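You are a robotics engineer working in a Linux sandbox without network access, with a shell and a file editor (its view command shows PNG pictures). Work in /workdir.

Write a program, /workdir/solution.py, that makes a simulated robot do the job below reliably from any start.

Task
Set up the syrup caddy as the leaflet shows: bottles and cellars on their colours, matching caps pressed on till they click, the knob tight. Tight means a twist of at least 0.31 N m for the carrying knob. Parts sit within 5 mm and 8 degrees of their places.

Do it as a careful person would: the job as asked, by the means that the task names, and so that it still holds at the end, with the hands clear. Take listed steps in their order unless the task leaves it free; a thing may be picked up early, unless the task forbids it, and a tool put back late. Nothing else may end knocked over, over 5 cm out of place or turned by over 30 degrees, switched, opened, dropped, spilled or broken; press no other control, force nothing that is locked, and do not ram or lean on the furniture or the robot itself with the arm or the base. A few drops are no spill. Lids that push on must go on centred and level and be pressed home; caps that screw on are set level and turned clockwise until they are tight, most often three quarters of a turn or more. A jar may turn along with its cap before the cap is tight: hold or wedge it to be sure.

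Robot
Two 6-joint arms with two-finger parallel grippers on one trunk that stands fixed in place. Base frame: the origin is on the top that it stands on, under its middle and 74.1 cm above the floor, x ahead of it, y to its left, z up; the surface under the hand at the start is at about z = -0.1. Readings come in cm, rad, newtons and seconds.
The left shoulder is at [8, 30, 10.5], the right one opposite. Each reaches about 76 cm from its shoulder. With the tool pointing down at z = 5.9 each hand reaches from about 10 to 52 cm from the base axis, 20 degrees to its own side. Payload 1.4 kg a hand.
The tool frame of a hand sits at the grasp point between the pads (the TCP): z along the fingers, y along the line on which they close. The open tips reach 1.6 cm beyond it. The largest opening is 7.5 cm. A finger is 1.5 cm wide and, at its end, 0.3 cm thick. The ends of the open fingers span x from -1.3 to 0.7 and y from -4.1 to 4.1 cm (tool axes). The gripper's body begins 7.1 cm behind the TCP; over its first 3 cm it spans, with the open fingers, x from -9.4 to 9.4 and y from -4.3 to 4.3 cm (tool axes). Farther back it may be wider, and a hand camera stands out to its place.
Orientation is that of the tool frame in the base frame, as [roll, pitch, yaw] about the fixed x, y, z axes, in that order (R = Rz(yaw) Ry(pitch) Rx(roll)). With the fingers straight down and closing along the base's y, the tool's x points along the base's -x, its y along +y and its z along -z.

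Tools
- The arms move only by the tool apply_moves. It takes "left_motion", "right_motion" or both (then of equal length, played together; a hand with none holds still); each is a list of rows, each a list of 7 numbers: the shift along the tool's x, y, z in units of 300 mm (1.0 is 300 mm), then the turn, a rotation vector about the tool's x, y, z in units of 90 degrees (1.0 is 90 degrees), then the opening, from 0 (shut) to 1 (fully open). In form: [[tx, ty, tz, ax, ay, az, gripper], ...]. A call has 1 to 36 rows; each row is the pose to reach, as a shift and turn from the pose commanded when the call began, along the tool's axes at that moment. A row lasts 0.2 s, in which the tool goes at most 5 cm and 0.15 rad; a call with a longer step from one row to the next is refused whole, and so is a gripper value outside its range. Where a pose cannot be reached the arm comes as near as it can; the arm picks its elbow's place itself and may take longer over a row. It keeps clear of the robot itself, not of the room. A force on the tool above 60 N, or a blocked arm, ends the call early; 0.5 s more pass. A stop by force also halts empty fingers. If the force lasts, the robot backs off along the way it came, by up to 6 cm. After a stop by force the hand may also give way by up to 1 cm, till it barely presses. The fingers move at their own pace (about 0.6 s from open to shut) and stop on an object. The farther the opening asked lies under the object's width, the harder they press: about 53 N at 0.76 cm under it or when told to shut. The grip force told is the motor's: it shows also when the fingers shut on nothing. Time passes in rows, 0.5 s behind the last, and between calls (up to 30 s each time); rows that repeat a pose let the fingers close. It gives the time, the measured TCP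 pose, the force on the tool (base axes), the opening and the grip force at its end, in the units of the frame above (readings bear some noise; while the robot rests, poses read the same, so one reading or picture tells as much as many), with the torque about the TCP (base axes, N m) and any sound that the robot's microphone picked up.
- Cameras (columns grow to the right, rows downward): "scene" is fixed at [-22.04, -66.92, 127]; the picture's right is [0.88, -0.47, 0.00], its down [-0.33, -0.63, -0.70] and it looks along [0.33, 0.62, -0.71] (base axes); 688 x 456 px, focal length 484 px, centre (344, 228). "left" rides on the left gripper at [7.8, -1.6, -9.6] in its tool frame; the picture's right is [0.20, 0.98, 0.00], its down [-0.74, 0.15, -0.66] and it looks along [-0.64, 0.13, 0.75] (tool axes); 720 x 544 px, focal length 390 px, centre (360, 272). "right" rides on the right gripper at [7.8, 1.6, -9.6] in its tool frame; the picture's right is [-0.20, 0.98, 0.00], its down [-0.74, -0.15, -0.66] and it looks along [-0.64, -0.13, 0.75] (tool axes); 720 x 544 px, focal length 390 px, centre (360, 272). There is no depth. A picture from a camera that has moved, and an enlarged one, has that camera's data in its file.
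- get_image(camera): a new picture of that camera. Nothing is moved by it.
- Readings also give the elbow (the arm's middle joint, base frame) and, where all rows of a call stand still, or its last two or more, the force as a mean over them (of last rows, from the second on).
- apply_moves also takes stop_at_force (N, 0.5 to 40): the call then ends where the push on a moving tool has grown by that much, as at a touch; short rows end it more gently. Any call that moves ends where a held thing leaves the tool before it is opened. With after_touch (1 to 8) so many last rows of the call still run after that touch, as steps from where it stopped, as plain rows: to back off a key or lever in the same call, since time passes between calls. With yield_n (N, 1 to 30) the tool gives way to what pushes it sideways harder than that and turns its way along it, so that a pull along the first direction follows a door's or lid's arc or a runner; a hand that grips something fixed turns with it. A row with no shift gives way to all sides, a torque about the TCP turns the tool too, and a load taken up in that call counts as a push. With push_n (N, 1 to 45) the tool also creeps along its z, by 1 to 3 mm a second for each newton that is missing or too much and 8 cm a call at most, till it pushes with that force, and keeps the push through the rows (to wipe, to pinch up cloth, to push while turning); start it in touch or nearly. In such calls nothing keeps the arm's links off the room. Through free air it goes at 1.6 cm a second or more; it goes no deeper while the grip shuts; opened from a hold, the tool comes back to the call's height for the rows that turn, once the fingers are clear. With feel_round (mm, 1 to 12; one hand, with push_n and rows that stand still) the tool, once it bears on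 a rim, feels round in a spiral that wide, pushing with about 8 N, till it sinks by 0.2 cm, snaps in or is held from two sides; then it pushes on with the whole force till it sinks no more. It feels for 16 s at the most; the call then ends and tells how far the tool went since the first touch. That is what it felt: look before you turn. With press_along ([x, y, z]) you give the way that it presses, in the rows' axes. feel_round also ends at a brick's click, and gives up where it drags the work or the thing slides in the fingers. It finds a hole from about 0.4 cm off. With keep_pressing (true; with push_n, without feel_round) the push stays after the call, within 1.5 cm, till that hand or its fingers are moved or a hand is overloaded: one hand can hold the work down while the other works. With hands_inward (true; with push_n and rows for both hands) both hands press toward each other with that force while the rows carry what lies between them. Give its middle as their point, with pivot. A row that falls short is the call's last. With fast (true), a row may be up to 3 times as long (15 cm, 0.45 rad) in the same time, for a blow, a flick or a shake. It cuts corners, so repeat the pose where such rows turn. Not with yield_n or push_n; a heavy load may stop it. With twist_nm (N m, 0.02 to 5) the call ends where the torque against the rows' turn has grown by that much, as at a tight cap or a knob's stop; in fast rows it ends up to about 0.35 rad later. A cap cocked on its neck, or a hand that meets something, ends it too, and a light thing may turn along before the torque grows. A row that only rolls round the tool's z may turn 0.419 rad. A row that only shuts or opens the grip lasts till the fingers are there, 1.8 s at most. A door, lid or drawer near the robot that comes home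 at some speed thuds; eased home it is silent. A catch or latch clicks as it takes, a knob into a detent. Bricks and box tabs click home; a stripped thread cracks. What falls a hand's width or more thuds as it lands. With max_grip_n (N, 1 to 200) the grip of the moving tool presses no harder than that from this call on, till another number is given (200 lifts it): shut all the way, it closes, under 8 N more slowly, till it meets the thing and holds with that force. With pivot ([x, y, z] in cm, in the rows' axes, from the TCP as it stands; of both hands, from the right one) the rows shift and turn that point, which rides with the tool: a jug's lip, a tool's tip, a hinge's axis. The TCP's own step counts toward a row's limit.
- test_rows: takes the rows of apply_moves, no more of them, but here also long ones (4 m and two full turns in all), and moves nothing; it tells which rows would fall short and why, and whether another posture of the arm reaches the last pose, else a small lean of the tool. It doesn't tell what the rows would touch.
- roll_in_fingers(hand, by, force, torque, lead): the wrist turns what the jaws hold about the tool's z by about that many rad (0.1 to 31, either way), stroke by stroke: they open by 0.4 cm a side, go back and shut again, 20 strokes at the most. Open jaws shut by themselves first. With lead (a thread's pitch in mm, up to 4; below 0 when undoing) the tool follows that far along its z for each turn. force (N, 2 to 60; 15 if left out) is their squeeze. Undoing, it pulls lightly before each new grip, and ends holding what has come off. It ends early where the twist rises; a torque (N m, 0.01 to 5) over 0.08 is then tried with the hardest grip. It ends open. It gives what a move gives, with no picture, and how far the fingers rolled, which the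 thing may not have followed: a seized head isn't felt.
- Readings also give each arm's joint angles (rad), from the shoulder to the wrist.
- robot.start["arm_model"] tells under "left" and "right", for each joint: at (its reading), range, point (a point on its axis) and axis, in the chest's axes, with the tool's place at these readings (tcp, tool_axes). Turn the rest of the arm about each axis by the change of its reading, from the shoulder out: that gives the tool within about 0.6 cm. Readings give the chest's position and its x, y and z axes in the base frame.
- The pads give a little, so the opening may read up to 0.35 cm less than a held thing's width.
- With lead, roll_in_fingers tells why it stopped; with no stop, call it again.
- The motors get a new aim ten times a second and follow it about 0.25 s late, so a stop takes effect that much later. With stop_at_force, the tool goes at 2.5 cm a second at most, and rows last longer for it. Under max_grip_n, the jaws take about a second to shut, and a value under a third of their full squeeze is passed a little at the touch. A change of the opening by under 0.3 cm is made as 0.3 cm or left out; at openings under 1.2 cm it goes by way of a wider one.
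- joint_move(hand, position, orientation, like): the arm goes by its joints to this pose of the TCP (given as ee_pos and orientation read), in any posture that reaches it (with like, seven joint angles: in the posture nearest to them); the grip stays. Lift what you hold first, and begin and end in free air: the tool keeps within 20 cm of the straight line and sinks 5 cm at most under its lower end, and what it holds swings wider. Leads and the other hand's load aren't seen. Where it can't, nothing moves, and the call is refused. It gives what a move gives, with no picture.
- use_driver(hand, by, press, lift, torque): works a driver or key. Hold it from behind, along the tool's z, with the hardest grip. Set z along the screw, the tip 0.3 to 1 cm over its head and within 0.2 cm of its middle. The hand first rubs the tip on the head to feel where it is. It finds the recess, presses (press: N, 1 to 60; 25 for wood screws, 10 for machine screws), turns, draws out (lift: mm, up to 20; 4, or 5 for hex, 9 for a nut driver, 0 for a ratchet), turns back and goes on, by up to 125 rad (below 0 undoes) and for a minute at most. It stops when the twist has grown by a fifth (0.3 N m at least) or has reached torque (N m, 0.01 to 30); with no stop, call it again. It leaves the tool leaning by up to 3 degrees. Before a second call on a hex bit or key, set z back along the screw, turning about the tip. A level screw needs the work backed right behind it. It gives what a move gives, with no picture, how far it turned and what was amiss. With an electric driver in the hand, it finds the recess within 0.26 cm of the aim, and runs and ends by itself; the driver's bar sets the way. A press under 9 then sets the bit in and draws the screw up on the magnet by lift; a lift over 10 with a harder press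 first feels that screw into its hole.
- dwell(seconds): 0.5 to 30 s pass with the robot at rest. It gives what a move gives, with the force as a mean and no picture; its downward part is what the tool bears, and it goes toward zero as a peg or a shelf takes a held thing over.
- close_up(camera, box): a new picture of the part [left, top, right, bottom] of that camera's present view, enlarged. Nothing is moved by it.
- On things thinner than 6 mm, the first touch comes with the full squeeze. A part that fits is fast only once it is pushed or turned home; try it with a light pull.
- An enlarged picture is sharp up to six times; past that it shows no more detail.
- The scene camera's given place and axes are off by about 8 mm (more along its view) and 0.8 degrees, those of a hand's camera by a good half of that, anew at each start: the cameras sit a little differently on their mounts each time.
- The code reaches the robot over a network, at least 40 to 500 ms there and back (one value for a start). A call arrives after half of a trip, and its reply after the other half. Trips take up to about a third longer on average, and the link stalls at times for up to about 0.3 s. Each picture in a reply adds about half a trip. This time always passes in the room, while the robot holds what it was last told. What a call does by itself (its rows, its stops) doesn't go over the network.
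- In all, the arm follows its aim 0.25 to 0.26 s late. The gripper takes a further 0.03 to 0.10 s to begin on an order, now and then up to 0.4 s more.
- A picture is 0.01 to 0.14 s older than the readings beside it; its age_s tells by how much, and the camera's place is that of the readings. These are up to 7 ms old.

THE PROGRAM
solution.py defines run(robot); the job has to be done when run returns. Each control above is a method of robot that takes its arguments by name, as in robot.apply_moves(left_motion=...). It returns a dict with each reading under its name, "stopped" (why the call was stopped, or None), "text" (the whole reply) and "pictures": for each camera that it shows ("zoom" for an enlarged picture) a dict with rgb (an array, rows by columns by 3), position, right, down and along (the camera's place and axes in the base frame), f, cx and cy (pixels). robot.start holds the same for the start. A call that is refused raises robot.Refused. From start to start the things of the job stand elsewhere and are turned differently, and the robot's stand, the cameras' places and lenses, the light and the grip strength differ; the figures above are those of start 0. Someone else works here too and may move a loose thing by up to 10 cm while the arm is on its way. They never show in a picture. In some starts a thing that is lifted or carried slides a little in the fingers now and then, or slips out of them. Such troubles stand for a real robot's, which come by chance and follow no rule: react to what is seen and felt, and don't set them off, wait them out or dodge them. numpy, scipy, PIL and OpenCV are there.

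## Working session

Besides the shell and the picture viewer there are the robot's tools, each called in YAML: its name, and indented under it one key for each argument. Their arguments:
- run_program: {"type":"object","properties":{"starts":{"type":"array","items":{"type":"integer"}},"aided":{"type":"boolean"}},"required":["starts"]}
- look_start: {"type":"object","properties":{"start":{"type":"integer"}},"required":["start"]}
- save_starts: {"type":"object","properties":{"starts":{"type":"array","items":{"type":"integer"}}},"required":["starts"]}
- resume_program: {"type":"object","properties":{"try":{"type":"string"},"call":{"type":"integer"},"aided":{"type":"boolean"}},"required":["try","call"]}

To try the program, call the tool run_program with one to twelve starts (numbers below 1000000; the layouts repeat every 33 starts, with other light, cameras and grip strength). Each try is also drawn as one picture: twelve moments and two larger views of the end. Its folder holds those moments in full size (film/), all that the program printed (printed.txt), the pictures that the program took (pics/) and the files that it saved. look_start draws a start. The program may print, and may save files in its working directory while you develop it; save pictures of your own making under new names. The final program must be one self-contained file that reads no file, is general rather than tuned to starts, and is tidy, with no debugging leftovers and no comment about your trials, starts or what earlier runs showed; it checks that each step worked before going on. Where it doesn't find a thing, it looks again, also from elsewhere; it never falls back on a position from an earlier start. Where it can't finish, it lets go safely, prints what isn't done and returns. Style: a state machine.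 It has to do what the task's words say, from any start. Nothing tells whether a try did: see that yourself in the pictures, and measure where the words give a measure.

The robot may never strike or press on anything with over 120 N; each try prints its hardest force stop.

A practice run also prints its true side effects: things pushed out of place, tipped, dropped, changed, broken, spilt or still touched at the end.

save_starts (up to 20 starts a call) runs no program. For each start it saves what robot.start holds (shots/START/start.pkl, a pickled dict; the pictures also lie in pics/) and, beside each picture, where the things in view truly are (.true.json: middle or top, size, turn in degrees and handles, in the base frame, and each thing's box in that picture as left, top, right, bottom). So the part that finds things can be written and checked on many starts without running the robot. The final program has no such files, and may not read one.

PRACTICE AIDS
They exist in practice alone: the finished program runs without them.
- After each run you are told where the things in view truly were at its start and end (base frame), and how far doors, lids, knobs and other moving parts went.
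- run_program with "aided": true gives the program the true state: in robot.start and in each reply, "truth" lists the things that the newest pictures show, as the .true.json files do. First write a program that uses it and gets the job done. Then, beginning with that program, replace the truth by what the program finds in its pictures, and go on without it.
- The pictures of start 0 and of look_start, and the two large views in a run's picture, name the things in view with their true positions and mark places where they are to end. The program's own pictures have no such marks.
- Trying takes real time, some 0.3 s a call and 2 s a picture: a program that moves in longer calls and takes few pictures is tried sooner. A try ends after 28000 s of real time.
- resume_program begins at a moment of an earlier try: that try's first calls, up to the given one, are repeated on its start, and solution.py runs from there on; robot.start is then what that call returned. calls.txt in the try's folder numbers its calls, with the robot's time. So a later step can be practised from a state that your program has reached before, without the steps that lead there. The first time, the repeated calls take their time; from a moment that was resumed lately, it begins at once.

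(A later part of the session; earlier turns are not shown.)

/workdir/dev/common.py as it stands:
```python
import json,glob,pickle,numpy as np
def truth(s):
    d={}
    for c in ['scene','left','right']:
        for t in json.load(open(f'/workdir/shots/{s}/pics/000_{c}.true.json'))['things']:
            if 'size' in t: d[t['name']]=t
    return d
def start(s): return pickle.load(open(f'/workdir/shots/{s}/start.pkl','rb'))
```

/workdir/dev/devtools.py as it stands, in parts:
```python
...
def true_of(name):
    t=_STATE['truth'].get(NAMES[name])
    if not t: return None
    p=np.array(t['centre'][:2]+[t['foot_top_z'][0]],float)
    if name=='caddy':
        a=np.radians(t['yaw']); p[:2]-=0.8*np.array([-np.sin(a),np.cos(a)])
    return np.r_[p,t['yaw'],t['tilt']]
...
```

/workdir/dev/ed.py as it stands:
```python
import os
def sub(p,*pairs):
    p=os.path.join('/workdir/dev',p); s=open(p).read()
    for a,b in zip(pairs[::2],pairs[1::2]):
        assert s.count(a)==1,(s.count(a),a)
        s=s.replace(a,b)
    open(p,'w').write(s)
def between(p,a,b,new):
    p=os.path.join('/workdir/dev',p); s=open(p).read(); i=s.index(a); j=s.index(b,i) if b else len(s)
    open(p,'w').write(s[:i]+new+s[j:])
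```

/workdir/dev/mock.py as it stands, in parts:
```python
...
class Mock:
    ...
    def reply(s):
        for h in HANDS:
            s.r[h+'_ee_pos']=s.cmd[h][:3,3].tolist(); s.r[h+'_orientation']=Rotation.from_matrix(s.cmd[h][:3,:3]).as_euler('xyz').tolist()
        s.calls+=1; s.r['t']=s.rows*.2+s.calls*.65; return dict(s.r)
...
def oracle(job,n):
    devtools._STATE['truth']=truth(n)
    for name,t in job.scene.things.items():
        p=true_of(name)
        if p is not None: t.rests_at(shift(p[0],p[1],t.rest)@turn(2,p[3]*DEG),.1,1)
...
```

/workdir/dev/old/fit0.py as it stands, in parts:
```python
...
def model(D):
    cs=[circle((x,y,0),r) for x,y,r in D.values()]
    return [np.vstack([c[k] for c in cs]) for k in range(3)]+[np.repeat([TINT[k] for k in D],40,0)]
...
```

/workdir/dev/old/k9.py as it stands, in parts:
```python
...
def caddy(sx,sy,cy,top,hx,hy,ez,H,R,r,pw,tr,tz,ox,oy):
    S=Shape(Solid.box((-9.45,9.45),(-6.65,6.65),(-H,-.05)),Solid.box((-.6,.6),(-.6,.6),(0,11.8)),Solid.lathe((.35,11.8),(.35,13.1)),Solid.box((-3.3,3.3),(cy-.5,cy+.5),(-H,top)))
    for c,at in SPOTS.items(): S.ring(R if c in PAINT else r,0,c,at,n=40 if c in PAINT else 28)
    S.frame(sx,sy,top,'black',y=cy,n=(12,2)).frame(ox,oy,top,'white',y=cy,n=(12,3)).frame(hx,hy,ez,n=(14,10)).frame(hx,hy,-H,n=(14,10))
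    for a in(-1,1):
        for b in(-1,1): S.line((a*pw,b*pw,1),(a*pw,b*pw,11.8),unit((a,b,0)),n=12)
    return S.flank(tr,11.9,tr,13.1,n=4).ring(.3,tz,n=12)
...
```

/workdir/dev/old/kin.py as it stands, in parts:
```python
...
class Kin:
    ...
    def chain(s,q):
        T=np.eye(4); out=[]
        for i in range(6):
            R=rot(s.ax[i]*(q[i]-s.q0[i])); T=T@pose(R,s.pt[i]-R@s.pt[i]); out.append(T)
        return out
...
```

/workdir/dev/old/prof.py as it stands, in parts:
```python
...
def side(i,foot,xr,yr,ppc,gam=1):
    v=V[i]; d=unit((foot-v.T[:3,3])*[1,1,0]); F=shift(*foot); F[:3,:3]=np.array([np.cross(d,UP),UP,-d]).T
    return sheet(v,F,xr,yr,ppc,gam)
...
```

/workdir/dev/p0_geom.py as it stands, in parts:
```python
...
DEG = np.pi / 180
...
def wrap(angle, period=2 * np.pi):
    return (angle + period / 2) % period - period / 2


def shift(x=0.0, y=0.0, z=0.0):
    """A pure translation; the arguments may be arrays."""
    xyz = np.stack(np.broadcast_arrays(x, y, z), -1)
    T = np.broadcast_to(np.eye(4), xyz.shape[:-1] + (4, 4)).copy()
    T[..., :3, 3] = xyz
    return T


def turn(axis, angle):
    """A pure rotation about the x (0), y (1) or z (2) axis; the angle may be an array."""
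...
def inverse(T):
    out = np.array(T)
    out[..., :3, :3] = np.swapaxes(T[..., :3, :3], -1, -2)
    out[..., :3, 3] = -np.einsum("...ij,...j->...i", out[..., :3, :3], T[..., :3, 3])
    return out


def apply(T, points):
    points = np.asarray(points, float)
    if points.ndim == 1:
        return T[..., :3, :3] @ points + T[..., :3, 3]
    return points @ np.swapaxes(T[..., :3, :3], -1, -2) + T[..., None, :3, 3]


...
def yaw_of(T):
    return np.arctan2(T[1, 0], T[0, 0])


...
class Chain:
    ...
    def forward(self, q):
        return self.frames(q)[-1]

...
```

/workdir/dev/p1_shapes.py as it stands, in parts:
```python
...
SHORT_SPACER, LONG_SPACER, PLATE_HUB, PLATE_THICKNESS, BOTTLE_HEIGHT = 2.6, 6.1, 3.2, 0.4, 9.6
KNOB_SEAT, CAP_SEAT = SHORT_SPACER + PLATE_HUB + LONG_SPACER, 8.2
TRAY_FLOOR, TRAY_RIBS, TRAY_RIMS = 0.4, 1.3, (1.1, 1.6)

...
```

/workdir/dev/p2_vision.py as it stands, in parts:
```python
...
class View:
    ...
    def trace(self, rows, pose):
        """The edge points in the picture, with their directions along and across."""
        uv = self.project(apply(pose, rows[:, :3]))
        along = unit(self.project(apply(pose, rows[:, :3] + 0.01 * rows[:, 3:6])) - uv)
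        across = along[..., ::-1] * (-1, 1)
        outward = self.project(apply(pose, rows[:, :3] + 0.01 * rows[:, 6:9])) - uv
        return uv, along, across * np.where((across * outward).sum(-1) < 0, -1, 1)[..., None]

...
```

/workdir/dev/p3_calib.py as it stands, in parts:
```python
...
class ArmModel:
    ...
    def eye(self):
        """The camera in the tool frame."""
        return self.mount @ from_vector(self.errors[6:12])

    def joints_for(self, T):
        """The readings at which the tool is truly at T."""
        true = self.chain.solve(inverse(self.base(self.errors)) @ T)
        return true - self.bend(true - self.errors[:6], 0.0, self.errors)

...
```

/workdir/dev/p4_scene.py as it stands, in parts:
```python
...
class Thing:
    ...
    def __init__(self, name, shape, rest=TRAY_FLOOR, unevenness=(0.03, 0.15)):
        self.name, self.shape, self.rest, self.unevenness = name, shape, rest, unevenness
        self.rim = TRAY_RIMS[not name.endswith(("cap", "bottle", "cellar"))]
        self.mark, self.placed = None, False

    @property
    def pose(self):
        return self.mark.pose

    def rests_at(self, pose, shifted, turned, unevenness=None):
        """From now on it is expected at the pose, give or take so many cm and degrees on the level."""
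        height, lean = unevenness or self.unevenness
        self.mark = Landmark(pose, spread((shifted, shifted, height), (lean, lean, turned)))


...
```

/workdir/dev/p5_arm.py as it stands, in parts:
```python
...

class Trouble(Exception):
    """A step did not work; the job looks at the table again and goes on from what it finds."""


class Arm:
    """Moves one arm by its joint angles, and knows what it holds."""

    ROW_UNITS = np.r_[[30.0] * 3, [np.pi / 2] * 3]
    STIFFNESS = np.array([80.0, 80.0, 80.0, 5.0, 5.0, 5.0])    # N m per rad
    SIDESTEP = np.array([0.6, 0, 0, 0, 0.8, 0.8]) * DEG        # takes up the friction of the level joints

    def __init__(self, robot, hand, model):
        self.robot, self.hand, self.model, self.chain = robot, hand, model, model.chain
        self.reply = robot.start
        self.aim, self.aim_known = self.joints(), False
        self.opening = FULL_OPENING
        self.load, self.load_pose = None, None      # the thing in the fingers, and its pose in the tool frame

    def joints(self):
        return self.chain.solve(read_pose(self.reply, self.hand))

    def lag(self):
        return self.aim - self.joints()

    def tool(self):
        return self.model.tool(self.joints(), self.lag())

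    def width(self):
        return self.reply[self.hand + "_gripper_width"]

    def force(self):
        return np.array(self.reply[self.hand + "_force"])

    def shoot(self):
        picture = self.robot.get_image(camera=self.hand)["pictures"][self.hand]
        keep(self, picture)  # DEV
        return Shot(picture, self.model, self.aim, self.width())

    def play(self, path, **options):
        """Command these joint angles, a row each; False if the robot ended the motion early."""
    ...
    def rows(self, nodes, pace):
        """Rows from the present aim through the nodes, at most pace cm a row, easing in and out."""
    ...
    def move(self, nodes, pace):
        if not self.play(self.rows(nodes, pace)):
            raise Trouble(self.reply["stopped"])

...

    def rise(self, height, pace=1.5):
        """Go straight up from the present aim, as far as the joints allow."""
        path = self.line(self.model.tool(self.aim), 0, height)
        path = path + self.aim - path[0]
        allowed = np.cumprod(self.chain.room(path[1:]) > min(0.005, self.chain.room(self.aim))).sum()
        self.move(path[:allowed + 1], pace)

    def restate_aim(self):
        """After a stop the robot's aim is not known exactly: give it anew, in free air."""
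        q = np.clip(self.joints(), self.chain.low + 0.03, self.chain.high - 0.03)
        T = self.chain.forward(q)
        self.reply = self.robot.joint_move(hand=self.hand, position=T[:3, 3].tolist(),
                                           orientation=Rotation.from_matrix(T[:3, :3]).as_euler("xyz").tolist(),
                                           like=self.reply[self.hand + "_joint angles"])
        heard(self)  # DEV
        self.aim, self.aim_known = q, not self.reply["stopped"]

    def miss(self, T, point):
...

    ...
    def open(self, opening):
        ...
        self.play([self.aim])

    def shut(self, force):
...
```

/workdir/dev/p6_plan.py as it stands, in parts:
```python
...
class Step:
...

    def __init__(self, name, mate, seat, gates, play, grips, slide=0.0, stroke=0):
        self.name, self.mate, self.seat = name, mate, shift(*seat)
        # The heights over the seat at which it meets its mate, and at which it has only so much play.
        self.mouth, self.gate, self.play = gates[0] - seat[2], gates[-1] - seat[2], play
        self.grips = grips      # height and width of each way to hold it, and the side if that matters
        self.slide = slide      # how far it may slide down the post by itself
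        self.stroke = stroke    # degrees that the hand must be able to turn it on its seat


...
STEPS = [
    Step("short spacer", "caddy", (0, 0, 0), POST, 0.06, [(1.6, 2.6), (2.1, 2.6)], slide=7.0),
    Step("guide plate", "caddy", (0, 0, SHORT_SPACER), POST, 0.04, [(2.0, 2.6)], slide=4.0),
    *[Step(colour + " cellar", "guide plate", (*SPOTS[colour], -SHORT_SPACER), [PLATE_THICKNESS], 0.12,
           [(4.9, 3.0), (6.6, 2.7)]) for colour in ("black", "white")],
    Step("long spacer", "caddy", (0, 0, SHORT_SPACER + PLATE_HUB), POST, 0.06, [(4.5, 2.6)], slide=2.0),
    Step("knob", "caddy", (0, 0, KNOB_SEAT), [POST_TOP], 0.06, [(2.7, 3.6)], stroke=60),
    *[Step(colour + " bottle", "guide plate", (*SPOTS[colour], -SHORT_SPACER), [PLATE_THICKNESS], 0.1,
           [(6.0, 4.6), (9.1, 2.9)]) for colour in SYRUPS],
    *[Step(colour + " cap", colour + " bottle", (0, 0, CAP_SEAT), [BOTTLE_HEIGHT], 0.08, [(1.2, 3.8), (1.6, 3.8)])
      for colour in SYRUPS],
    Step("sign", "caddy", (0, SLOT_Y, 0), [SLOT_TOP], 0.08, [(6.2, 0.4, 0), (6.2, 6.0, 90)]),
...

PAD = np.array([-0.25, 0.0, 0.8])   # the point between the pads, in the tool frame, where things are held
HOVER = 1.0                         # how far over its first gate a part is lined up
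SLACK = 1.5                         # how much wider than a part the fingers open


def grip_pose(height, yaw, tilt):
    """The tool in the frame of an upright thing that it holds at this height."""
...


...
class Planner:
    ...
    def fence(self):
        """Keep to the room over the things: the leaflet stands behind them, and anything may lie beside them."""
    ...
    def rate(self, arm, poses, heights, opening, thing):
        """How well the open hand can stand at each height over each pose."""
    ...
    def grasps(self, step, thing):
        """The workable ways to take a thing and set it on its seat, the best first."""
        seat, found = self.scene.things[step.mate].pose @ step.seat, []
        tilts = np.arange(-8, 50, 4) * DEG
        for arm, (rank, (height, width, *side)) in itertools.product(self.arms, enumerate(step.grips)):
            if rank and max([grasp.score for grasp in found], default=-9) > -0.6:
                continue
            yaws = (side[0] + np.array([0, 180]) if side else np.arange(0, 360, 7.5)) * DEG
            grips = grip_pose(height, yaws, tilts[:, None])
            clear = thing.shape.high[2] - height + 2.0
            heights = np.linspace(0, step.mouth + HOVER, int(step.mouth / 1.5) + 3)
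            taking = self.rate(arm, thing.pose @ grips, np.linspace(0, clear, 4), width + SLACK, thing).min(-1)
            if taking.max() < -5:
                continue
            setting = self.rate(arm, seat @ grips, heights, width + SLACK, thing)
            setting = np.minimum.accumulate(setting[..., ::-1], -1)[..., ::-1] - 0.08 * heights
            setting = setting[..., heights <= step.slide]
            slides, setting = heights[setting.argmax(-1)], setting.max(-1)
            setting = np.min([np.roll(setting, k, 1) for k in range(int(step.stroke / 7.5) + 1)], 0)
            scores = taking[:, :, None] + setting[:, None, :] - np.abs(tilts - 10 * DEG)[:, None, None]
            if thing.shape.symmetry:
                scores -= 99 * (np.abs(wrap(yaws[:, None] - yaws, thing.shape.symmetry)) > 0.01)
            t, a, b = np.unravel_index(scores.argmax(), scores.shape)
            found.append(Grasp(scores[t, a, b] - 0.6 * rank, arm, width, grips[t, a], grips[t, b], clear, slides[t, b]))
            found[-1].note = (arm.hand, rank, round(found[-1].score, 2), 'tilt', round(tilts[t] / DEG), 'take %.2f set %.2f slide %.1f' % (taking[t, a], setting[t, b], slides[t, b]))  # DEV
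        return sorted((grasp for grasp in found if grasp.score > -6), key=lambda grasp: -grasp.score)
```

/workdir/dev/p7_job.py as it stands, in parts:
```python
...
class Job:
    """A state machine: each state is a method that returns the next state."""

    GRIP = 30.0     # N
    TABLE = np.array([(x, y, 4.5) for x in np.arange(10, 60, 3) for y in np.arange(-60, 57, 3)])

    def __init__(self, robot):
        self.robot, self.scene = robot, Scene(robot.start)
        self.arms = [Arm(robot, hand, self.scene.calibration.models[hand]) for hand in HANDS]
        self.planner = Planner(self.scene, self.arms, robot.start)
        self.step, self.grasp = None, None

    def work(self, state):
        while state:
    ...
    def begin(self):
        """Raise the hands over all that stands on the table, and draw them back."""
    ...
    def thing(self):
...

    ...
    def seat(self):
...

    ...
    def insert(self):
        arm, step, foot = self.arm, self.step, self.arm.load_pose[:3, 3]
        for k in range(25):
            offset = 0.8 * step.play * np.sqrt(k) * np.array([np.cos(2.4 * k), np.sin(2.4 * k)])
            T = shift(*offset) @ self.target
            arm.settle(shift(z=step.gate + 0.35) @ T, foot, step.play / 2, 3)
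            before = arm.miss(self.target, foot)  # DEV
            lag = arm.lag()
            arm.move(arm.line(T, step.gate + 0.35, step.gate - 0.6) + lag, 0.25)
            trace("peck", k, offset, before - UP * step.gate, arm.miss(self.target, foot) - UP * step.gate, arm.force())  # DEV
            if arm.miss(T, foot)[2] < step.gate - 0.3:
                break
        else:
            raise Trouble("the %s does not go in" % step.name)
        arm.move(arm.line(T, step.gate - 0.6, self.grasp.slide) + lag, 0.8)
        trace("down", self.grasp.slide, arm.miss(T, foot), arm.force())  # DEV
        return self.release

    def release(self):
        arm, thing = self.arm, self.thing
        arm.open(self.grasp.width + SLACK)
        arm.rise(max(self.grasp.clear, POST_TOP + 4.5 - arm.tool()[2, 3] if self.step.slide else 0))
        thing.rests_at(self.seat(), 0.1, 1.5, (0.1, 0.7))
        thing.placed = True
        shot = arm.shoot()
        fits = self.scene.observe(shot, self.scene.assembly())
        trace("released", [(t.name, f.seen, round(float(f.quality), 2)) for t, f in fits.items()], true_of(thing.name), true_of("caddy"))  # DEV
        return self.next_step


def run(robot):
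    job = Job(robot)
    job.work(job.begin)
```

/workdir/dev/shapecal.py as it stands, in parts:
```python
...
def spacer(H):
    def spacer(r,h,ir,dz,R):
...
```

```bash
cd /workdir; cut -c1-360 runs/016*/trace.txt | grep -v -e shot -e =====
```

```text
[392|791|1] pre foot [ 0.15 -0.14  0.02] yaw -43.28 lean [-0.01 -0.32] F [ 0.1 -3.  -0.6] M [-0.02, -0.03, 0.08] lag [ 0.27  0.35  0.16 -0.12  0.4   0.96] w 3.46
[395|796|1] regrip foot [ 0.09 -0.09 -0.02] yaw -0.04 lean [-0.06  0.  ] F [0.1 0.6 1. ] M [0.02, 0.04, 0.0] lag [ 0.07  0.23 -0.43  0.3  -0.06  0.08] w 3.43
[396|798|1] to -3 foot [ 0.12 -0.11 -0.06] yaw -1.92 lean [-0.06 -0.14] F [-2.9 -1.5 -0.8] M [0.06, -0.3, 0.06] lag [ 0.18  0.09  0.39 -0.46  0.37  1.27] w 3.42
[397|798|1] [29.9  4.5 13.  47.   0. ] [ 29.9   4.5  -0.1 -90.    0. ]
[398|799|1] to -6 foot [ 0.11 -0.15 -0.04] yaw -5.04 lean [-0.02 -0.2 ] F [1.2 2.  2.1] M [0.0, -0.2, 0.03] lag [ 0.23  0.23  0.24 -0.39  0.42  1.18] w 3.42
[399|799|1] [29.9  4.5 13.  44.   0. ] [ 29.9   4.5  -0.1 -90.    0. ]
[400|801|1] to -9 foot [ 0.08 -0.13 -0.06] yaw -7.91 lean [ 0.09 -0.09] F [-1.4  0.1  2.6] M [0.06, -0.23, 0.1] lag [ 0.2   0.05  0.49 -0.6   0.49  1.26] w 3.42
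[401|801|1] [29.9  4.5 13.  41.   0. ] [ 29.9   4.5  -0.1 -90.    0. ]
[402|803|1] to -12 foot [ 0.09 -0.12 -0.05] yaw -10.95 lean [-0.   -0.28] F [0.7 0.5 1. ] M [0.01, -0.2, 0.05] lag [ 0.21  0.29  0.11 -0.23  0.51  1.21] w 3.42
[403|803|1] [29.9  4.5 13.  38.   0. ] [ 29.9   4.5  -0.1 -90.    0. ]
[404|804|1] to -15 foot [ 0.16 -0.14 -0.07] yaw -13.89 lean [ 0.12 -0.15] F [-1.3  0.8  0.8] M [-0.07, -0.27, 0.05] lag [ 0.32  0.02  0.49 -0.51  0.59  1.38] w 3.42
[405|804|1] [29.9  4.5 13.  35.   0. ] [ 29.9   4.5  -0.1 -90.    0. ]
[406|806|1] to -18 foot [ 0.14 -0.13 -0.08] yaw -16.60 lean [ 0.16 -0.14] F [-0.6 -0.8 -0.1] M [-0.16, -0.15, 0.11] lag [ 0.32 -0.01  0.5  -0.52  0.72  1.63] w 3.42
[407|806|1] [29.9  4.5 13.  32.   0. ] [ 29.9   4.5  -0.1 -90.    0. ]
[408|808|1] to -21 foot [ 0.18 -0.16 -0.08] yaw -19.15 lean [ 0.04 -0.19] F [-0.8  1.5  1.9] M [-0.13, -0.25, 0.13] lag [ 0.38  0.13  0.28 -0.36  0.82  2.13] w 3.42
[409|808|1] [29.9  4.5 13.  30.   0. ] [ 29.9   4.5  -0.1 -90.    0. ]
[410|809|1] to -24 foot [ 0.11 -0.08 -0.06] yaw -22.58 lean [-0.18 -0.42] F [0.3 1.2 0.4] M [-0.06, -0.14, 0.16] lag [ 0.18  0.49 -0.28  0.2   0.56  1.53] w 3.42
[411|809|1] [29.9  4.5 13.  26.   0. ] [ 29.9   4.5  -0.1 -90.    0. ]
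[412|811|1] to -27 foot [ 0.14 -0.12 -0.07] yaw -25.12 lean [-0.05 -0.36] F [-0.5 -0.1 -0.4] M [-0.12, -0.13, 0.22] lag [ 0.31  0.37 -0.1   0.04  0.83  2.07] w 3.42
[413|811|1] [29.9  4.5 13.  23.   0. ] [ 29.9   4.5  -0.1 -90.    0. ]
[414|813|1] to -30 foot [ 0.06 -0.08 -0.08] yaw -27.68 lean [ 0.02 -0.14] F [-1.6 -1.6  0.7] M [0.03, -0.08, 0.29] lag [ 0.17  0.16  0.26 -0.28  0.87  2.38] w 3.42
[415|813|1] [29.9  4.5 13.  21.   0. ] [ 29.9   4.5  -0.1 -90.    0. ]
[416|814|1] to -33 foot [ 0.06 -0.08 -0.04] yaw -30.46 lean [ 0.   -0.23] F [0.6 0.9 2.8] M [-0.24, -0.03, 0.32] lag [ 0.21  0.25  0.19 -0.18  0.99  2.6 ] w 3.42
[417|814|1] [29.9  4.5 13.  18.   0. ] [ 29.9   4.5  -0.1 -90.    0. ]
[418|816|1] to -36 foot [ 0.04 -0.04 -0.07] yaw -32.84 lean [-0.02 -0.36] F [-1.  -0.1 -0.3] M [-0.07, 0.01, 0.39] lag [ 0.2   0.4  -0.15  0.15  1.25  3.17] w 3.42
[419|816|1] [29.9  4.5 13.  16.   0. ] [ 29.9   4.5  -0.1 -90.    0. ]
[420|818|1] to -39 foot [ 0.14 -0.13 -0.08] yaw -35.41 lean [-0.03 -0.36] F [-0.8 -0.9 -0.3] M [-0.07, -0.08, 0.51] lag [ 0.41  0.49 -0.33  0.31  1.45  3.77] w 3.42
[421|818|1] [29.9  4.5 13.  13.   0. ] [ 29.9   4.5  -0.1 -90.    0. ]
[422|820|1] to -42 foot [ 0.04 -0.05 -0.05] yaw -38.19 lean [ 0.09 -0.2 ] F [0.9 1.8 2.3] M [-0.24, 0.02, 0.51] lag [ 0.24  0.24  0.18 -0.04  1.47  3.82] w 3.42
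[423|820|1] [29.8  4.5 13.  10.   0. ] [ 29.9    4.51  -0.1  -91.     0.  ]
[424|821|1] to -45 foot [ 0.05 -0.04 -0.05] yaw -40.82 lean [ 0.02 -0.26] F [1.4 1.3 1.5] M [-0.09, -0.02, 0.59] lag [ 0.24  0.37 -0.05  0.22  1.56  4.19] w 3.42
[425|821|1] [29.8  4.6 13.   8.   0. ] [ 29.9    4.53  -0.1  -92.     0.  ]
```

```bash
cd /workdir/dev; cat > x2.py <<'EOF'

def experiment(job,label):
    arm,step=job.arm,job.step; T=job.target; lp=arm.load_pose; foot=lp[:3,3]
    def yaw(): return wrap(yaw_of(arm.tool()@lp)-yaw_of(T@lp))/DEG
    def jac(q,pt):
        P=arm.chain.forward(q+np.vstack([np.zeros(6),1e-5*np.eye(6)])); p=apply(P,pt)
        return np.c_[(p[1:]-p[0])/100, Rotation.from_matrix(P[1:,:3,:3]@P[0,:3,:3].T).as_rotvec()]/1e-5
    def show(tag):
        K=arm.tool()@lp; tau=jac(arm.joints(),np.zeros(3))@np.r_[arm.force(),arm.reply[arm.hand+'_ft_torque']]
        trace(tag,'foot',arm.miss(T,foot),'yaw',yaw(),'lean',K[:2,2]/DEG,'F',arm.force(),'M',arm.reply[arm.hand+'_ft_torque'],'lag',arm.lag()/DEG,'tau',-tau,'w',arm.width())
    A=shift(*apply(T,foot))
    def arc(a,b,z,F=0):
        Q=arm.model.joints_for(shift(z=z)@A@turn(2,np.linspace(a,b,9)*DEG)@inverse(A)@T)
        return np.array([q+jac(q,PAD)[:,2]*-F/arm.STIFFNESS for q in Q])
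    z=0
    arm.move(arc(0,0,z),1); arm.shut(200)
    arm.move(arc(0,-56,z-.3),2); show('pre')
    arm.open(5.2); arm.move(arc(-56,10,z),4); arm.shut(200); show('regrip')
    for F in (5,10,15,20):
        arm.move(arc(10,10,z,F),.5); show('F %d'%F)
    for a in range(6,-76,-4):
        arm.move(arc(a+4,a,z,20),.5); show('to %d'%a)
        arm.shoot(); trace(true_of('knob'),true_of('caddy'))
        if abs(true_of('caddy')[3]+90)>4: break
    a=yaw(); arm.move(arc(a,a,z),.5); show('relaxed'); arm.open(5.2); arm.shoot(); trace(true_of('knob'),true_of('caddy'))
EOF
python build.py dev resume 15 389 x2.py
```

```text
try 015_start12 call 389
1718 lines
```

resume_program:
  try: "015_start12"
  call: 389
  aided: true

```text
start 12: the program ran to its end; ended at 851 s after 55 calls; force stops 0; side effects: none; picture: runs/017_start12/film.png
truly, at the start (base frame, cm): syrup caddy base middle [30.6, 4.5, 7.2], turned -90.0 degrees; maple syrup bottle middle [48.2, 21.4, 5.1], turned -92.0 degrees; cherry syrup bottle middle [48.7, 35.4, 5.1], turned -92.0 degrees; blueberry syrup bottle middle [48.5, 28.4, 5.1], turned -92.0 degrees; apple syrup bottle middle [28.0, 24.8, 5.1], turned -137.0 degrees; small salt cellar middle [31.0, 31.1, 4.0], turned -76.0 degrees; small pepper cellar middle [28.5, 37.7, 4.0], turned 67.0 degrees; guide plate middle [44.6, -20.5, 2.8], turned -92.0 degrees; short spacer middle [28.9, -14.1, 1.6], turned -176.0 degrees; long spacer middle [26.6, -18.3, 3.4], turned -17.0 degrees; hotcake sign middle [27.2, -24.5, 4.1], turned -92.0 degrees; yellow pour cap middle [36.7, 35.8, 2.0], turned -92.0 degrees; red pour cap middle [34.9, 22.6, 2.0], turned 39.0 degrees; blue pour cap middle [36.5, 28.8, 2.0], turned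 -92.0 degrees; green pour cap middle [42.3, 24.6, 2.0], turned -92.0 degrees; carrying knob middle [33.1, -26.7, 2.3], turned -92.0 degrees
truly, at the end (base frame, cm): syrup caddy base middle [30.4, 4.3, 7.2], turned -93.0 degrees; maple syrup bottle middle [48.2, 21.4, 5.1], turned -92.0 degrees; cherry syrup bottle middle [48.7, 35.4, 5.1], turned -92.0 degrees; blueberry syrup bottle middle [48.5, 28.4, 5.1], turned -92.0 degrees; apple syrup bottle middle [28.0, 24.8, 5.1], turned -137.0 degrees; small salt cellar middle [25.6, 4.5, 4.8], turned 99.0 degrees; small pepper cellar middle [33.4, 4.2, 4.8], turned 49.0 degrees; guide plate middle [29.6, 4.3, 5.3], turned -94.0 degrees; long spacer middle [29.7, 4.3, 10.0], turned -43.0 degrees; hotcake sign middle [27.2, -24.5, 4.1], turned -92.0 degrees; yellow pour cap middle [36.7, 35.8, 2.0], turned -92.0 degrees; red pour cap middle [34.9, 22.6, 2.0], turned 39.0 degrees; blue pour cap middle [36.5, 28.8, 2.0], turned -92.0 degrees; green pour cap middle [42.3, 24.6, 2.0], turned -92.0 degrees; carrying knob middle [29.6, 4.3, 15.0], turned -8.0 degrees; red napkin middle [35.0, 55.9, 1.3], its own corners [[31.4, 58.8, 0.0], [27.2, 50.3, 1.2], [32.6, 41.6, 0.1], [46.8, 63.2, 0.0]], 37% lying open
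```

```bash
cd /workdir; cut -c1-360 runs/017*/trace.txt | grep -v -e shot -e =====
```

```text
[392|792|0] pre foot [ 0.15 -0.12  0.04] yaw -54.48 lean [-0.14 -0.68] F [0.8 0.7 0.1] M [-0.43, -0.15, 0.14] lag [ 0.33  0.85 -0.62  0.67  0.73  1.76] tau [-0.02 -0.31 -0.07 -0.04 -0.32  0.3 ] w 3.46
[395|797|0] regrip foot [ 0.14 -0.18  0.04] yaw 9.97 lean [ 0.09 -0.06] F [1.4 0.2 0.7] M [-0.12, 0.38, 0.01] lag [ 0.25  0.26 -0.35  0.1   0.15  0.25] tau [ 0.44 -0.1   0.05 -0.05  0.06 -0.08] w 3.46
[396|799|1] F 5 foot [ 0.03 -0.22 -0.05] yaw 10.21 lean [0.38 0.19] F [1.4 1.4 5.7] M [0.02, 0.09, 0.02] lag [0.21 1.53 0.86 2.69 0.93 0.6 ] tau [0.14 2.15 1.94 0.7  0.07 0.08] w 3.46
[397|801|1] F 10 foot [-0.11 -0.37 -0.16] yaw 10.20 lean [0.56 0.54] F [2.8 1.7 9.7] M [-0.03, 0.43, 0.02] lag [0.16 3.1  1.57 5.48 1.51 0.73] tau [0.56 3.46 3.03 0.88 0.18 0.02] w 3.46
[398|803|1] F 15 foot [-0.21 -0.41 -0.23] yaw 10.27 lean [0.82 1.02] F [-0.2  2.3 13.2] M [0.24, -0.1, 0.01] lag [0.07 4.15 3.17 7.76 2.07 0.88] tau [-0.63  5.47  4.32  1.23  0.41  0.1 ] w 3.46
[399|804|1] F 20 foot [-0.33 -0.52 -0.42] yaw 10.35 lean [1.13 1.33] F [ 1.1  3.3 17.8] M [0.34, -0.02, -0.02] lag [ 0.06  5.6   3.86 10.64  2.81  1.12] tau [-0.38  7.25  5.91  1.81  0.48  0.12] w 3.46
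[400|806|1] to 6 foot [-0.32 -0.58 -0.45] yaw 7.31 lean [1.39 1.57] F [ 0.8  4.  19.2] M [0.18, -0.09, 0.09] lag [ 0.16  5.11  4.6  10.29  2.88  2.16] tau [-0.76  7.69  6.29  1.87  0.47  0.23] w 3.46
[401|806|1] [29.9  4.5 13.  34.   0. ] [ 29.9   4.5  -0.1 -90.    0. ]
[402|808|1] to 2 foot [-0.34 -0.6  -0.45] yaw 3.21 lean [1.46 1.65] F [ 1.5  4.3 19.1] M [0.18, -0.37, -0.02] lag [ 0.15  5.05  4.73 10.61  2.57  2.  ] tau [-0.47  7.76  6.57  2.21  0.13  0.24] w 3.47
[403|808|1] [29.9  4.5 13.  30.   0. ] [ 29.9   4.5  -0.1 -90.    0. ]
[404|810|1] to -2 foot [-0.37 -0.57 -0.47] yaw -0.46 lean [1.41 1.19] F [ 2.9  5.4 20. ] M [0.03, 0.14, 0.14] lag [ 0.21  5.57  3.89 11.69  2.62  2.27] tau [-0.4   7.59  6.8   2.3   0.4   0.25] w 3.46
[405|810|1] [29.9  4.5 13.  27.   0. ] [ 29.9   4.5  -0.1 -90.    0. ]
[406|812|1] to -6 foot [-0.52 -0.47 -0.51] yaw -3.95 lean [1.46 1.14] F [ 2.8  4.3 18.8] M [0.11, 0.03, 0.25] lag [ 0.06  5.62  3.75 12.13  2.48  2.51] tau [-0.28  7.29  6.45  2.16  0.28  0.37] w 3.46
[407|812|1] [29.9  4.5 13.  23.   0. ] [ 29.9   4.5  -0.1 -90.    0. ]
[408|814|1] to -10 foot [-0.43 -0.56 -0.5 ] yaw -7.52 lean [1.58 1.28] F [ 2.4  4.7 19.7] M [0.11, -0.07, 0.26] lag [ 0.22  5.39  4.18 11.99  2.39  3.06] tau [-0.52  7.69  6.79  2.29  0.29  0.38] w 3.46
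[409|814|1] [29.9  4.5 13.  20.   0. ] [ 29.9   4.5  -0.1 -90.    0. ]
[410|816|1] to -14 foot [-0.47 -0.51 -0.48] yaw -10.63 lean [1.71 1.4 ] F [ 1.3  3.6 18.2] M [0.16, -0.22, 0.4] lag [ 0.2   5.07  4.72 11.76  2.4   3.82] tau [-0.79  7.31  6.21  1.98  0.28  0.5 ] w 3.48
[411|816|1] [29.9  4.5 13.  17.   0. ] [ 29.9   4.5  -0.1 -90.    0. ]
[412|818|1] to -18 foot [-0.47 -0.56 -0.52] yaw -14.06 lean [1.81 1.57] F [ 2.2  3.6 18.6] M [0.1, -0.23, 0.39] lag [ 0.26  4.94  4.87 11.73  2.29  4.36] tau [-0.46  7.38  6.37  2.07  0.09  0.52] w 3.48
[413|818|1] [29.9  4.5 13.  14.   0. ] [ 29.9   4.5  -0.1 -90.    0. ]
[414|820|1] to -22 foot [-0.54 -0.5  -0.5 ] yaw -17.90 lean [1.74 1.3 ] F [ 4.6  4.  20.3] M [0.08, 0.01, 0.59] lag [ 0.19  5.29  4.37 12.34  2.11  4.34] tau [0.09 7.8  7.06 2.43 0.03 0.71] w 3.48
[415|820|1] [29.9  4.5 13.  10.   0. ] [ 29.9   4.5  -0.1 -90.    0. ]
[416|821|1] to -26 foot [-0.52 -0.6  -0.54] yaw -22.03 lean [2.13 1.27] F [ 2.6  3.9 17.6] M [0.09, -0.15, 0.5] lag [ 0.46  5.3   4.28 12.36  2.16  4.33] tau [-0.5   6.88  6.15  2.11  0.14  0.57] w 3.47
[417|821|1] [29.9  4.5 13.   9.   0. ] [ 29.9   4.5  -0.1 -90.    0. ]
[418|823|1] to -30 foot [-0.51 -0.72 -0.57] yaw -26.69 lean [2.24 1.73] F [ 2.6  4.9 19.8] M [0.23, -0.11, 0.53] lag [ 0.44  5.07  4.58 11.96  1.46  3.68] tau [-0.76  7.78  7.    2.47  0.32  0.53] w 3.46
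[419|823|1] [29.9  4.5 13.   9.   0. ] [ 29.9   4.5  -0.1 -90.    0. ]
[420|825|1] to -34 foot [-0.67 -0.76 -0.55] yaw -31.52 lean [2.79 1.69] F [ 1.7  3.2 18.4] M [0.18, -0.28, 0.29] lag [ 0.48  5.05  4.68 11.62  1.32  2.74] tau [-0.43  7.37  6.27  1.98  0.04  0.33] w 3.42
[421|825|1] [29.9  4.5 13.   9.   0. ] [ 29.9   4.5  -0.1 -90.    0. ]
[422|827|1] to -38 foot [-0.74 -0.69 -0.6 ] yaw -33.99 lean [2.34 1.78] F [ 2.6  3.6 17.7] M [0.18, -0.05, 0.57] lag [ 0.21  5.33  4.14 12.04  1.05  4.01] tau [-0.49  6.92  6.11  2.03  0.19  0.54] w 3.40
[423|827|1] [29.9  4.5 13.   8.   0. ] [ 29.9   4.5  -0.1 -90.    0. ]
[424|829|1] to -42 foot [-0.68 -0.68 -0.49] yaw -37.34 lean [2.5 1.6] F [ 2.3  2.3 17.5] M [0.25, -0.13, 0.76] lag [ 0.42  5.32  4.38 11.81  1.23  4.71] tau [-0.49  7.01  5.92  1.82  0.15  0.73] w 3.38
[425|829|1] [29.9  4.5 13.   7.   0. ] [ 29.9   4.4  -0.1 -90.    0. ]
[426|831|1] to -46 foot [-0.84 -0.71 -0.61] yaw -40.61 lean [2.84 1.61] F [ 2.9  2.3 18.5] M [0.1, -0.13, 0.77] lag [ 0.42  5.49  3.85 11.88  1.42  5.28] tau [-0.28  7.25  6.12  1.79 -0.01  0.78] w 3.38
[427|831|1] [29.9  4.5 13.   4.   0. ] [ 29.9   4.4  -0.1 -90.    0. ]
[428|833|1] to -50 foot [-0.9  -0.71 -0.6 ] yaw -43.95 lean [2.79 1.7 ] F [ 3.3  3.7 19.7] M [0.15, -0.1, 0.85] lag [ 0.34  5.63  3.64 11.79  1.21  5.83] tau [-0.54  7.65  6.72  2.18  0.1   0.8 ] w 3.38
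[429|833|1] [29.9  4.4 13.   1.   0. ] [ 29.9   4.4  -0.1 -90.    0. ]
[430|835|1] to -54 foot [-0.86 -0.61 -0.52] yaw -47.47 lean [2.91 1.7 ] F [ 3.4  0.9 16.9] M [0.25, -0.11, 0.99] lag [ 0.38  5.35  4.19 11.31  1.14  6.28] tau [-0.01  6.79  5.56  1.58 -0.08  0.98] w 3.40
[431|835|1] [29.8  4.4 13.  -2.   0. ] [ 29.9   4.4  -0.1 -90.    0. ]
[432|837|1] to -58 foot [-1.04 -0.68 -0.61] yaw -51.18 lean [3.36 1.98] F [ 4.1  2.  19.2] M [0.21, -0.01, 1.04] lag [ 0.33  5.27  4.1  10.76  1.11  6.45] tau [-0.06  7.51  6.3   1.84 -0.04  0.99] w 3.41
[433|837|1] [29.8  4.4 13.  -5.   0. ] [ 29.8    4.41  -0.1  -91.     0.  ]
[434|839|1] to -62 foot [-1.15 -0.67 -0.49] yaw -54.85 lean [3.53 1.87] F [ 2.5  0.5 19.5] M [0.25, -0.05, 0.98] lag [ 0.3   5.45  4.09 10.35  1.07  6.69] tau [-0.22  7.8   6.02  1.37  0.01  0.92] w 3.42
[435|839|1] [29.6  4.3 13.  -7.   0. ] [ 29.6    4.33  -0.1  -92.     0.  ]
[436|841|1] to -66 foot [-1.25 -0.7  -0.5 ] yaw -59.30 lean [3.73 1.82] F [ 2.1  1.7 17.1] M [0.21, -0.06, 0.99] lag [ 0.26  5.63  3.76 10.01  0.78  6.2 ] tau [-0.63  6.77  5.42  1.42  0.13  0.88] w 3.41
[437|841|1] [29.6  4.3 13.  -8.   0. ] [ 29.6    4.33  -0.1  -92.     0.  ]
[438|842|1] to -70 foot [-1.35 -0.66 -0.53] yaw -63.99 lean [3.98 1.75] F [ 1.2 -0.7 17.1] M [0.6, -0.23, 1.02] lag [0.2  5.57 3.73 9.47 0.49 5.44] tau [-0.45  7.34  5.35  1.19  0.09  0.88] w 3.47
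[439|842|1] [29.6  4.3 13.  -8.   0. ] [ 29.6    4.34  -0.1  -93.     0.  ]
[440|844|1] to -74 foot [-1.46 -0.7  -0.54] yaw -70.17 lean [4.77 1.37] F [ 1.4  0.9 18. ] M [0.17, -0.11, 0.47] lag [0.43 5.44 3.88 8.41 0.48 3.38] tau [-0.18  7.16  5.35  1.08 -0.06  0.39] w 3.44
[441|844|2] [29.6  4.3 13.  -8.   0. ] [ 29.6    4.34  -0.1  -93.     0.  ]
[442|850|2] relaxed foot [-0.94 -0.55 -0.25] yaw -70.86 lean [2.9  0.64] F [-3.  -2.9  0.9] M [0.33, 0.11, -0.07] lag [ 0.17 -0.17  0.04 -2.16  1.82 -0.87] tau [-0.34  0.83 -0.23 -0.72  0.4  -0.12] w 3.46
[444|851|2] [29.6  4.3 13.  -8.   0. ] [ 29.6    4.34  -0.1  -93.     0.  ]
```

```bash
mkdir -p /tmp/o; cd /tmp/o; cat > /workdir/dev/t5.py <<'EOF'
from mock import *
import sys
for n,name in ((14,'yellow cap'),(15,'sign')):
    r=Mock(n); j=Job(r); j.begin(); oracle(j,n); P=j.planner; P.fence()
    print({k:t.pose[:2,3].round(1).tolist() for k,t in j.scene.things.items() if t.mark}, yaw_of(j.scene.caddy.pose)/DEG,yaw_of(j.scene.things['sign'].pose)/DEG); print(P.walls)
    for st in STEPS:
        t=j.scene.things[st.name]; seat=j.scene.things[st.mate].pose@st.seat
        if st.name==name: break
        t.rests_at(seat,.1,1); t.placed=True
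    print(n,name,t.pose[:3,3],seat[:3,3])
    tilts=np.arange(-8,70,4)*DEG; print(tilts/DEG)
    for arm in j.arms:
      for height,width,*side in st.grips:
        yaws=(side[0]+np.array([0,180]) if side else np.arange(0,360,7.5))*DEG
        grips=grip_pose(height,yaws,tilts[:,None]); clear=t.shape.high[2]-height+2
        a=P.rate(arm,t.pose@grips,np.linspace(0,clear,4),width+SLACK,t).min(-1); b=P.rate(arm,seat@grips,np.linspace(0,st.mouth+HOVER,3),width+SLACK,t).min(-1)
        print(arm.hand,height,width,'\n take',a.max(1).round(1),'\n set ',b.max(1).round(1))
EOF
python /workdir/dev/t5.py
```

```text
{'caddy': [42.2, -1.0], 'guide plate': [42.8, -25.5], 'red cap': [31.6, 15.4], 'yellow cap': [36.8, 31.0], 'green cap': [42.0, 19.6], 'blue cap': [36.3, 24.0], 'red bottle': [48.8, 30.2], 'yellow bottle': [47.8, 16.2], 'green bottle': [42.2, 27.1], 'blue bottle': [48.3, 23.2], 'knob': [29.5, -34.3], 'sign': [25.2, -28.8], 'long spacer': [31.5, -24.8], 'black cellar': [30.9, 22.2], 'white cellar': [30.8, 27.4]} 97.0 -94.0
[[-0.94  0.07  0.34 50.26]
 [-0.85 -0.41  0.34 58.36]
 [-0.94  0.03  0.34 49.76]
 [-0.94  0.04  0.34 49.84]
 [ 0.   -1.    0.   46.9 ]
 [ 0.    1.    0.   52.13]]
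14 yellow cap [36.8 31.   0.4] [46.   -6.58  9.4 ]
[-8. -4.  0.  4.  8. 12. 16. 20. 24. 28. 32. 36. 40. 44. 48. 52. 56. 60. 64. 68.]
left 1.2 3.8 
 take [ -0.4  -0.3  -0.3  -0.3  -0.4  -0.4  -0.5  -0.5  -0.5  -0.6  -0.6  -0.6  -0.7  -0.7  -0.7 -13.1 -22.8 -32.4 -42.  -51.4] 
 set  [-100.4 -100.7 -100.9 -101.2 -101.6 -101.3 -100.9 -100.5 -100.1  -10.7  -12.7  -15.8  -19.8  -15.5  -13.6  -13.6   -1.8   -1.7   -1.4   -7.5]
left 1.6 3.8 
 take [ -0.2  -0.1  -0.1  -0.1  -0.2  -0.2  -0.3  -0.3  -0.3  -0.4  -0.4  -0.4  -0.5  -0.5  -0.5  -2.3 -18.9 -28.6 -38.1 -47.6] 
 set  [-100.4 -100.7 -100.9 -101.3 -101.6 -101.4 -101.  -100.6 -100.2  -99.8  -12.7  -15.8  -18.6  -19.   -13.2  -12.8   -1.8   -1.2   -1.    -1.1]
right 1.2 3.8 
 take [-102.5 -103.  -103.5 -104.  -104.5 -104.2 -103.7 -103.2 -102.7 -102.2 -101.8 -101.3 -100.9 -100.4 -100.   -13.7  -23.3  -32.9  -42.4  -51.8] 
 set  [  -0.5  -99.6  -99.8 -100.2 -100.   -99.5   -1.9   -0.5   -0.4   -0.4   -0.4   -0.4   -0.4   -0.4   -0.5   -0.4   -0.5   -0.6   -0.6   -0.6]
right 1.6 3.8 
 take [-102.5 -103.  -103.5 -104.  -104.5 -104.2 -103.7 -103.2 -102.7 -102.2 -101.8 -101.3 -100.9 -100.4 -100.    -8.3  -19.5  -29.1  -38.5  -47.9] 
 set  [ -99.5  -99.6  -99.9 -100.3 -100.1  -99.7   -1.9   -1.    -0.4   -0.4   -0.4   -0.4   -0.4   -0.4   -0.4   -0.4   -0.5   -0.5   -0.5   -0.6]
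{'caddy': [36.2, 5.7], 'guide plate': [45.2, -19.6], 'red cap': [25.6, 27.3], 'yellow cap': [32.1, 36.2], 'green cap': [38.8, 25.7], 'blue cap': [31.7, 30.9], 'red bottle': [44.0, 37.0], 'yellow bottle': [45.0, 23.1], 'green bottle': [38.0, 33.1], 'blue bottle': [44.5, 30.1], 'knob': [34.4, -26.8], 'sign': [28.3, -25.2], 'short spacer': [31.9, -15.0], 'long spacer': [34.0, -20.3], 'black cellar': [39.6, 20.2], 'white cellar': [26.1, 19.2]} -79.0 -86.0
[[-0.94 -0.07  0.34 49.55]
 [-0.94 -0.09  0.34 49.19]
 [-0.78 -0.53  0.34 58.43]
 [ 0.   -1.    0.   53.3 ]
 [ 0.    1.    0.   48.  ]]
15 sign [ 28.3 -25.2   0.4] [43.77  7.22  1.2 ]
[-8. -4.  0.  4.  8. 12. 16. 20. 24. 28. 32. 36. 40. 44. 48. 52. 56. 60. 64. 68.]
left 6.2 0.4 
 take [-101.7 -101.7 -101.7 -102.1 -102.5 -102.3 -101.9 -101.5 -101.1 -100.6 -100.2  -99.9   -0.1   -0.1   -0.1   -0.1   -0.1   -0.3   -8.   -18.7] 
 set  [-99.9 -99.9 -99.8 -99.4  -0.3  -0.4  -0.4  -0.4  -0.4  -0.4  -0.9  -8.3 -13.  -13.4 -16.1 -19.7 -20.4 -18.4 -21.  -18.3]
left 6.2 6.0 
 take [-102.  -102.2 -102.3 -102.4 -102.6 -102.6 -102.5 -102.3 -102.2 -102.1 -102.  -101.9 -101.8 -101.7 -101.6 -101.6 -101.5 -101.4 -101.3 -101.2] 
 set  [-100.2 -100.3  -99.9  -99.4  -14.9  -15.   -16.4  -21.5  -21.   -22.8  -26.1  -21.1  -26.6  -24.1  -27.2  -34.8  -41.2  -46.   -48.9  -45.3]
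right 6.2 0.4 
 take [  -0.1   -0.1   -0.1   -0.1   -0.1   -0.1   -0.1   -0.2   -0.2   -0.2   -0.2   -0.3   -0.3   -0.3   -0.5  -99.8 -100.1 -100.4 -100.7 -101. ] 
 set  [-100.1 -100.3 -100.5 -100.7 -101.  -100.9 -100.7 -100.5 -100.3 -100.1  -99.8   -8.2  -13.   -13.4  -16.1  -19.7  -20.4  -18.5  -21.   -18.3]
right 6.2 6.0 
 take [ -0.   -0.   -0.   -0.   -0.   -0.   -0.   -0.   -0.   -0.   -0.   -0.   -0.   -0.1  -0.2 -10.1 -19.8 -29.4 -38.9 -48.5] 
 set  [-100.8 -100.8 -100.8 -100.9 -101.  -100.8 -100.5 -100.2  -99.8  -23.2  -26.2  -21.2  -26.8  -24.1  -27.2  -34.7  -41.2  -45.9  -48.8  -45.2]
```

```bash
cd /workdir/dev; cp -r /workdir/dev /tmp/dev_backup_1; python - <<'EOF'
from ed import *
sub('p4_scene.py','''        self.mark, self.placed = None, False
''','''        self.mark = None
        self.placed, self.fastened = False, False   # on the caddy; screwed tight or clicked home there
''')
sub('p5_arm.py','5.0, 5.0, 5.0])    # N m','10.0, 10.0, 10.0])  # N m','DEG        # takes','DEG         # takes',
'self.aim, self.aim_known = self.joints(), False\n        self.opening','self.aim = self.joints()\n        self.opening',
'                self.aim, self.aim_known = self.joints(), False\n','                self.aim = self.joints()\n',
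'self.aim, self.aim_known = q, not self.reply["stopped"]','self.aim = q',
'''    def force(self):
        return np.array(self.reply[self.hand + "_force"])
''','''    def force(self):
        return np.array(self.reply[self.hand + "_force"])

    def twist(self):
        """The torque (N m) with which a clockwise turn about the vertical is resisted."""
        return self.reply[self.hand + "_ft_torque"][2]
''',
'''    def rise(self, height''','''    def pressing(self, path, force):
        """The aims at which the soft joints follow the path while the pads press straight down with this force."""
        nudged = np.asarray(path)[:, None] + np.vstack([np.zeros(6), 1e-4 * np.eye(6)])
        metres = apply(self.chain.forward(nudged), PAD)[..., 2] / 100
        return path - force * (metres[:, 1:] - metres[:, :1]) / 1e-4 / self.STIFFNESS

    def rise(self, height''',
'''class Trouble(''','''PAD = np.array([-0.25, 0.0, 0.8])   # the point between the pads, in the tool frame, where things are held


class Trouble(''')
sub('p6_plan.py','''PAD = np.array([-0.25, 0.0, 0.8])   # the point between the pads, in the tool frame, where things are held
HOVER = 1.0                         # how far over its first gate a part is lined up
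SLACK = 1.5                         # how much wider than a part the fingers open
''','''HOVER = 1.0         # how far over its first gate a part is lined up
SLACK = 1.5         # how much wider than a part the fingers open
STROKE = 60 * DEG   # how far the knob is turned with one grip
''',
'slide=0.0, stroke=0):','slide=0.0, finish=None):',
'self.stroke = stroke    # degrees that the hand must be able to turn it on its seat','self.finish = finish    # how it is fastened on its seat: "screw" or "press"',
'stroke=60)','finish="screw")',
'''[BOTTLE_HEIGHT], 0.08, [(1.2, 3.8), (1.6, 3.8)])
      for colour''','''[BOTTLE_HEIGHT], 0.08,
           [(1.2, 3.8), (1.6, 3.8)], finish="press") for colour''',
'''            setting = np.min([np.roll(setting, k, 1) for k in range(int(step.stroke / 7.5) + 1)], 0)
''','''            if step.finish == "screw":
                setting = np.min([np.roll(setting, k, 1) for k in range(round(STROKE / yaws[1]) + 1)], 0)
''')
between('p7_job.py','''        trace("down",''','''    def release(''','''        trace("down", self.grasp.slide, arm.miss(T, foot), arm.force())  # DEV
        return {"screw": self.screw, "press": self.press, None: self.release}[step.finish]

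    def arc(self, start, end, height):
        """The joint angles that turn the held knob clockwise between two angles, so far over its seat."""
        axis = shift(*apply(self.target, PAD))
        turns = turn(2, -np.linspace(start, end, 9))
        return self.arm.model.joints_for(shift(z=height) @ axis @ turns @ inverse(axis) @ self.target)

    def regrip(self, height):
        """Let go of the knob, turn the hand back and take hold again with the hardest grip."""
        arm = self.arm
        turned = -yaw_of(arm.tool() @ inverse(self.target))
        arm.move(self.arc(turned, turned, height), 1.0)
        arm.open(self.grasp.width + SLACK)
        arm.move(self.arc(turned, 0, height), 4.0)
        arm.shut(self.HARDEST)
        if not -0.45 < arm.width() - self.grasp.width < 0.25:
            raise Trouble("the fingers did not get the knob")

    def screw(self):
        """Run the knob down its thread, stroke by stroke, till it bears on the spacer."""
        arm = self.arm
        height = arm.miss(self.target, PAD)[2]
        arm.shut(self.HARDEST)
        for _ in range(60):
            free = arm.play(arm.rows(arm.pressing(self.arc(0, STROKE, height), 3.0), 2.5), twist_nm=0.15)
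            trace("stroke", free, height, arm.miss(self.target, PAD), arm.twist(), arm.force(), arm.width())  # DEV
            if free:
                self.idle_twists.append(arm.twist())
            height = max(height - THREAD_PITCH * STROKE / (2 * np.pi), 0.0)
            self.regrip(height)
            if not free:
                return self.tighten
        raise Trouble("the knob does not get tight")

    def tighten(self):
        """Turn the knob on in small steps, pressing the caddy onto the table, till the twist is well over the mark."""
        arm, twists = self.arm, []
        idle = np.median(self.idle_twists)
        angles = np.linspace(0, STROKE, 21)
        for start, end in zip(angles, angles[1:]):
            arm.move(arm.pressing(self.arc(start, end, 0.0), 9.0), 0.5)
            twists.append(arm.twist() - idle)
            trace("tighten", end / DEG, twists[-1], idle, arm.miss(self.target, PAD), arm.force(), arm.lag() / DEG, arm.width())  # DEV
            held = min(twists[-2:]) if len(twists) > 1 else 0.0
            if held > TIGHT + 0.17:
                break
        self.thing.fastened = held > TIGHT + 0.08
        turned = -yaw_of(arm.tool() @ inverse(self.target))
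        arm.move(self.arc(turned, turned, 0.0), 0.5)
        return self.release

    def press(self):
        """Press the cap straight down, harder and harder, till it clicks."""
        arm = self.arm
        seated = arm.model.joints_for(self.target)
        arm.shut(self.HARDEST)
        for force in (5, 10, 15, 20, 25, 30, 35, 40, 45):
            arm.move(arm.pressing([seated], force), 0.5)
            trace("press", force, arm.miss(self.target, PAD), (arm.tool() @ arm.load_pose)[:2, 2] / DEG, arm.force(), arm.width())  # DEV
            if "click" in arm.reply["text"]:
                self.thing.fastened = True
                break
        arm.move([seated], 1.0)
        return self.release

''')
sub('p7_job.py','''    GRIP = 30.0     # N
''','''    GRIP, HARDEST = 30.0, 200.0     # limits of the grip, N
''','''        self.step, self.grasp = None, None
''','''        self.step, self.grasp = None, None
        self.idle_twists = [0.08]   # what the twist reads while the knob turns freely
''')
sub('p1_shapes.py','''TRAY_FLOOR, TRAY_RIBS''','''THREAD_PITCH, TIGHT = 0.125, 0.31    # cm per turn of the knob; N m
TRAY_FLOOR, TRAY_RIBS''')
EOF
python build.py dev
```

```text
1773 lines
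```

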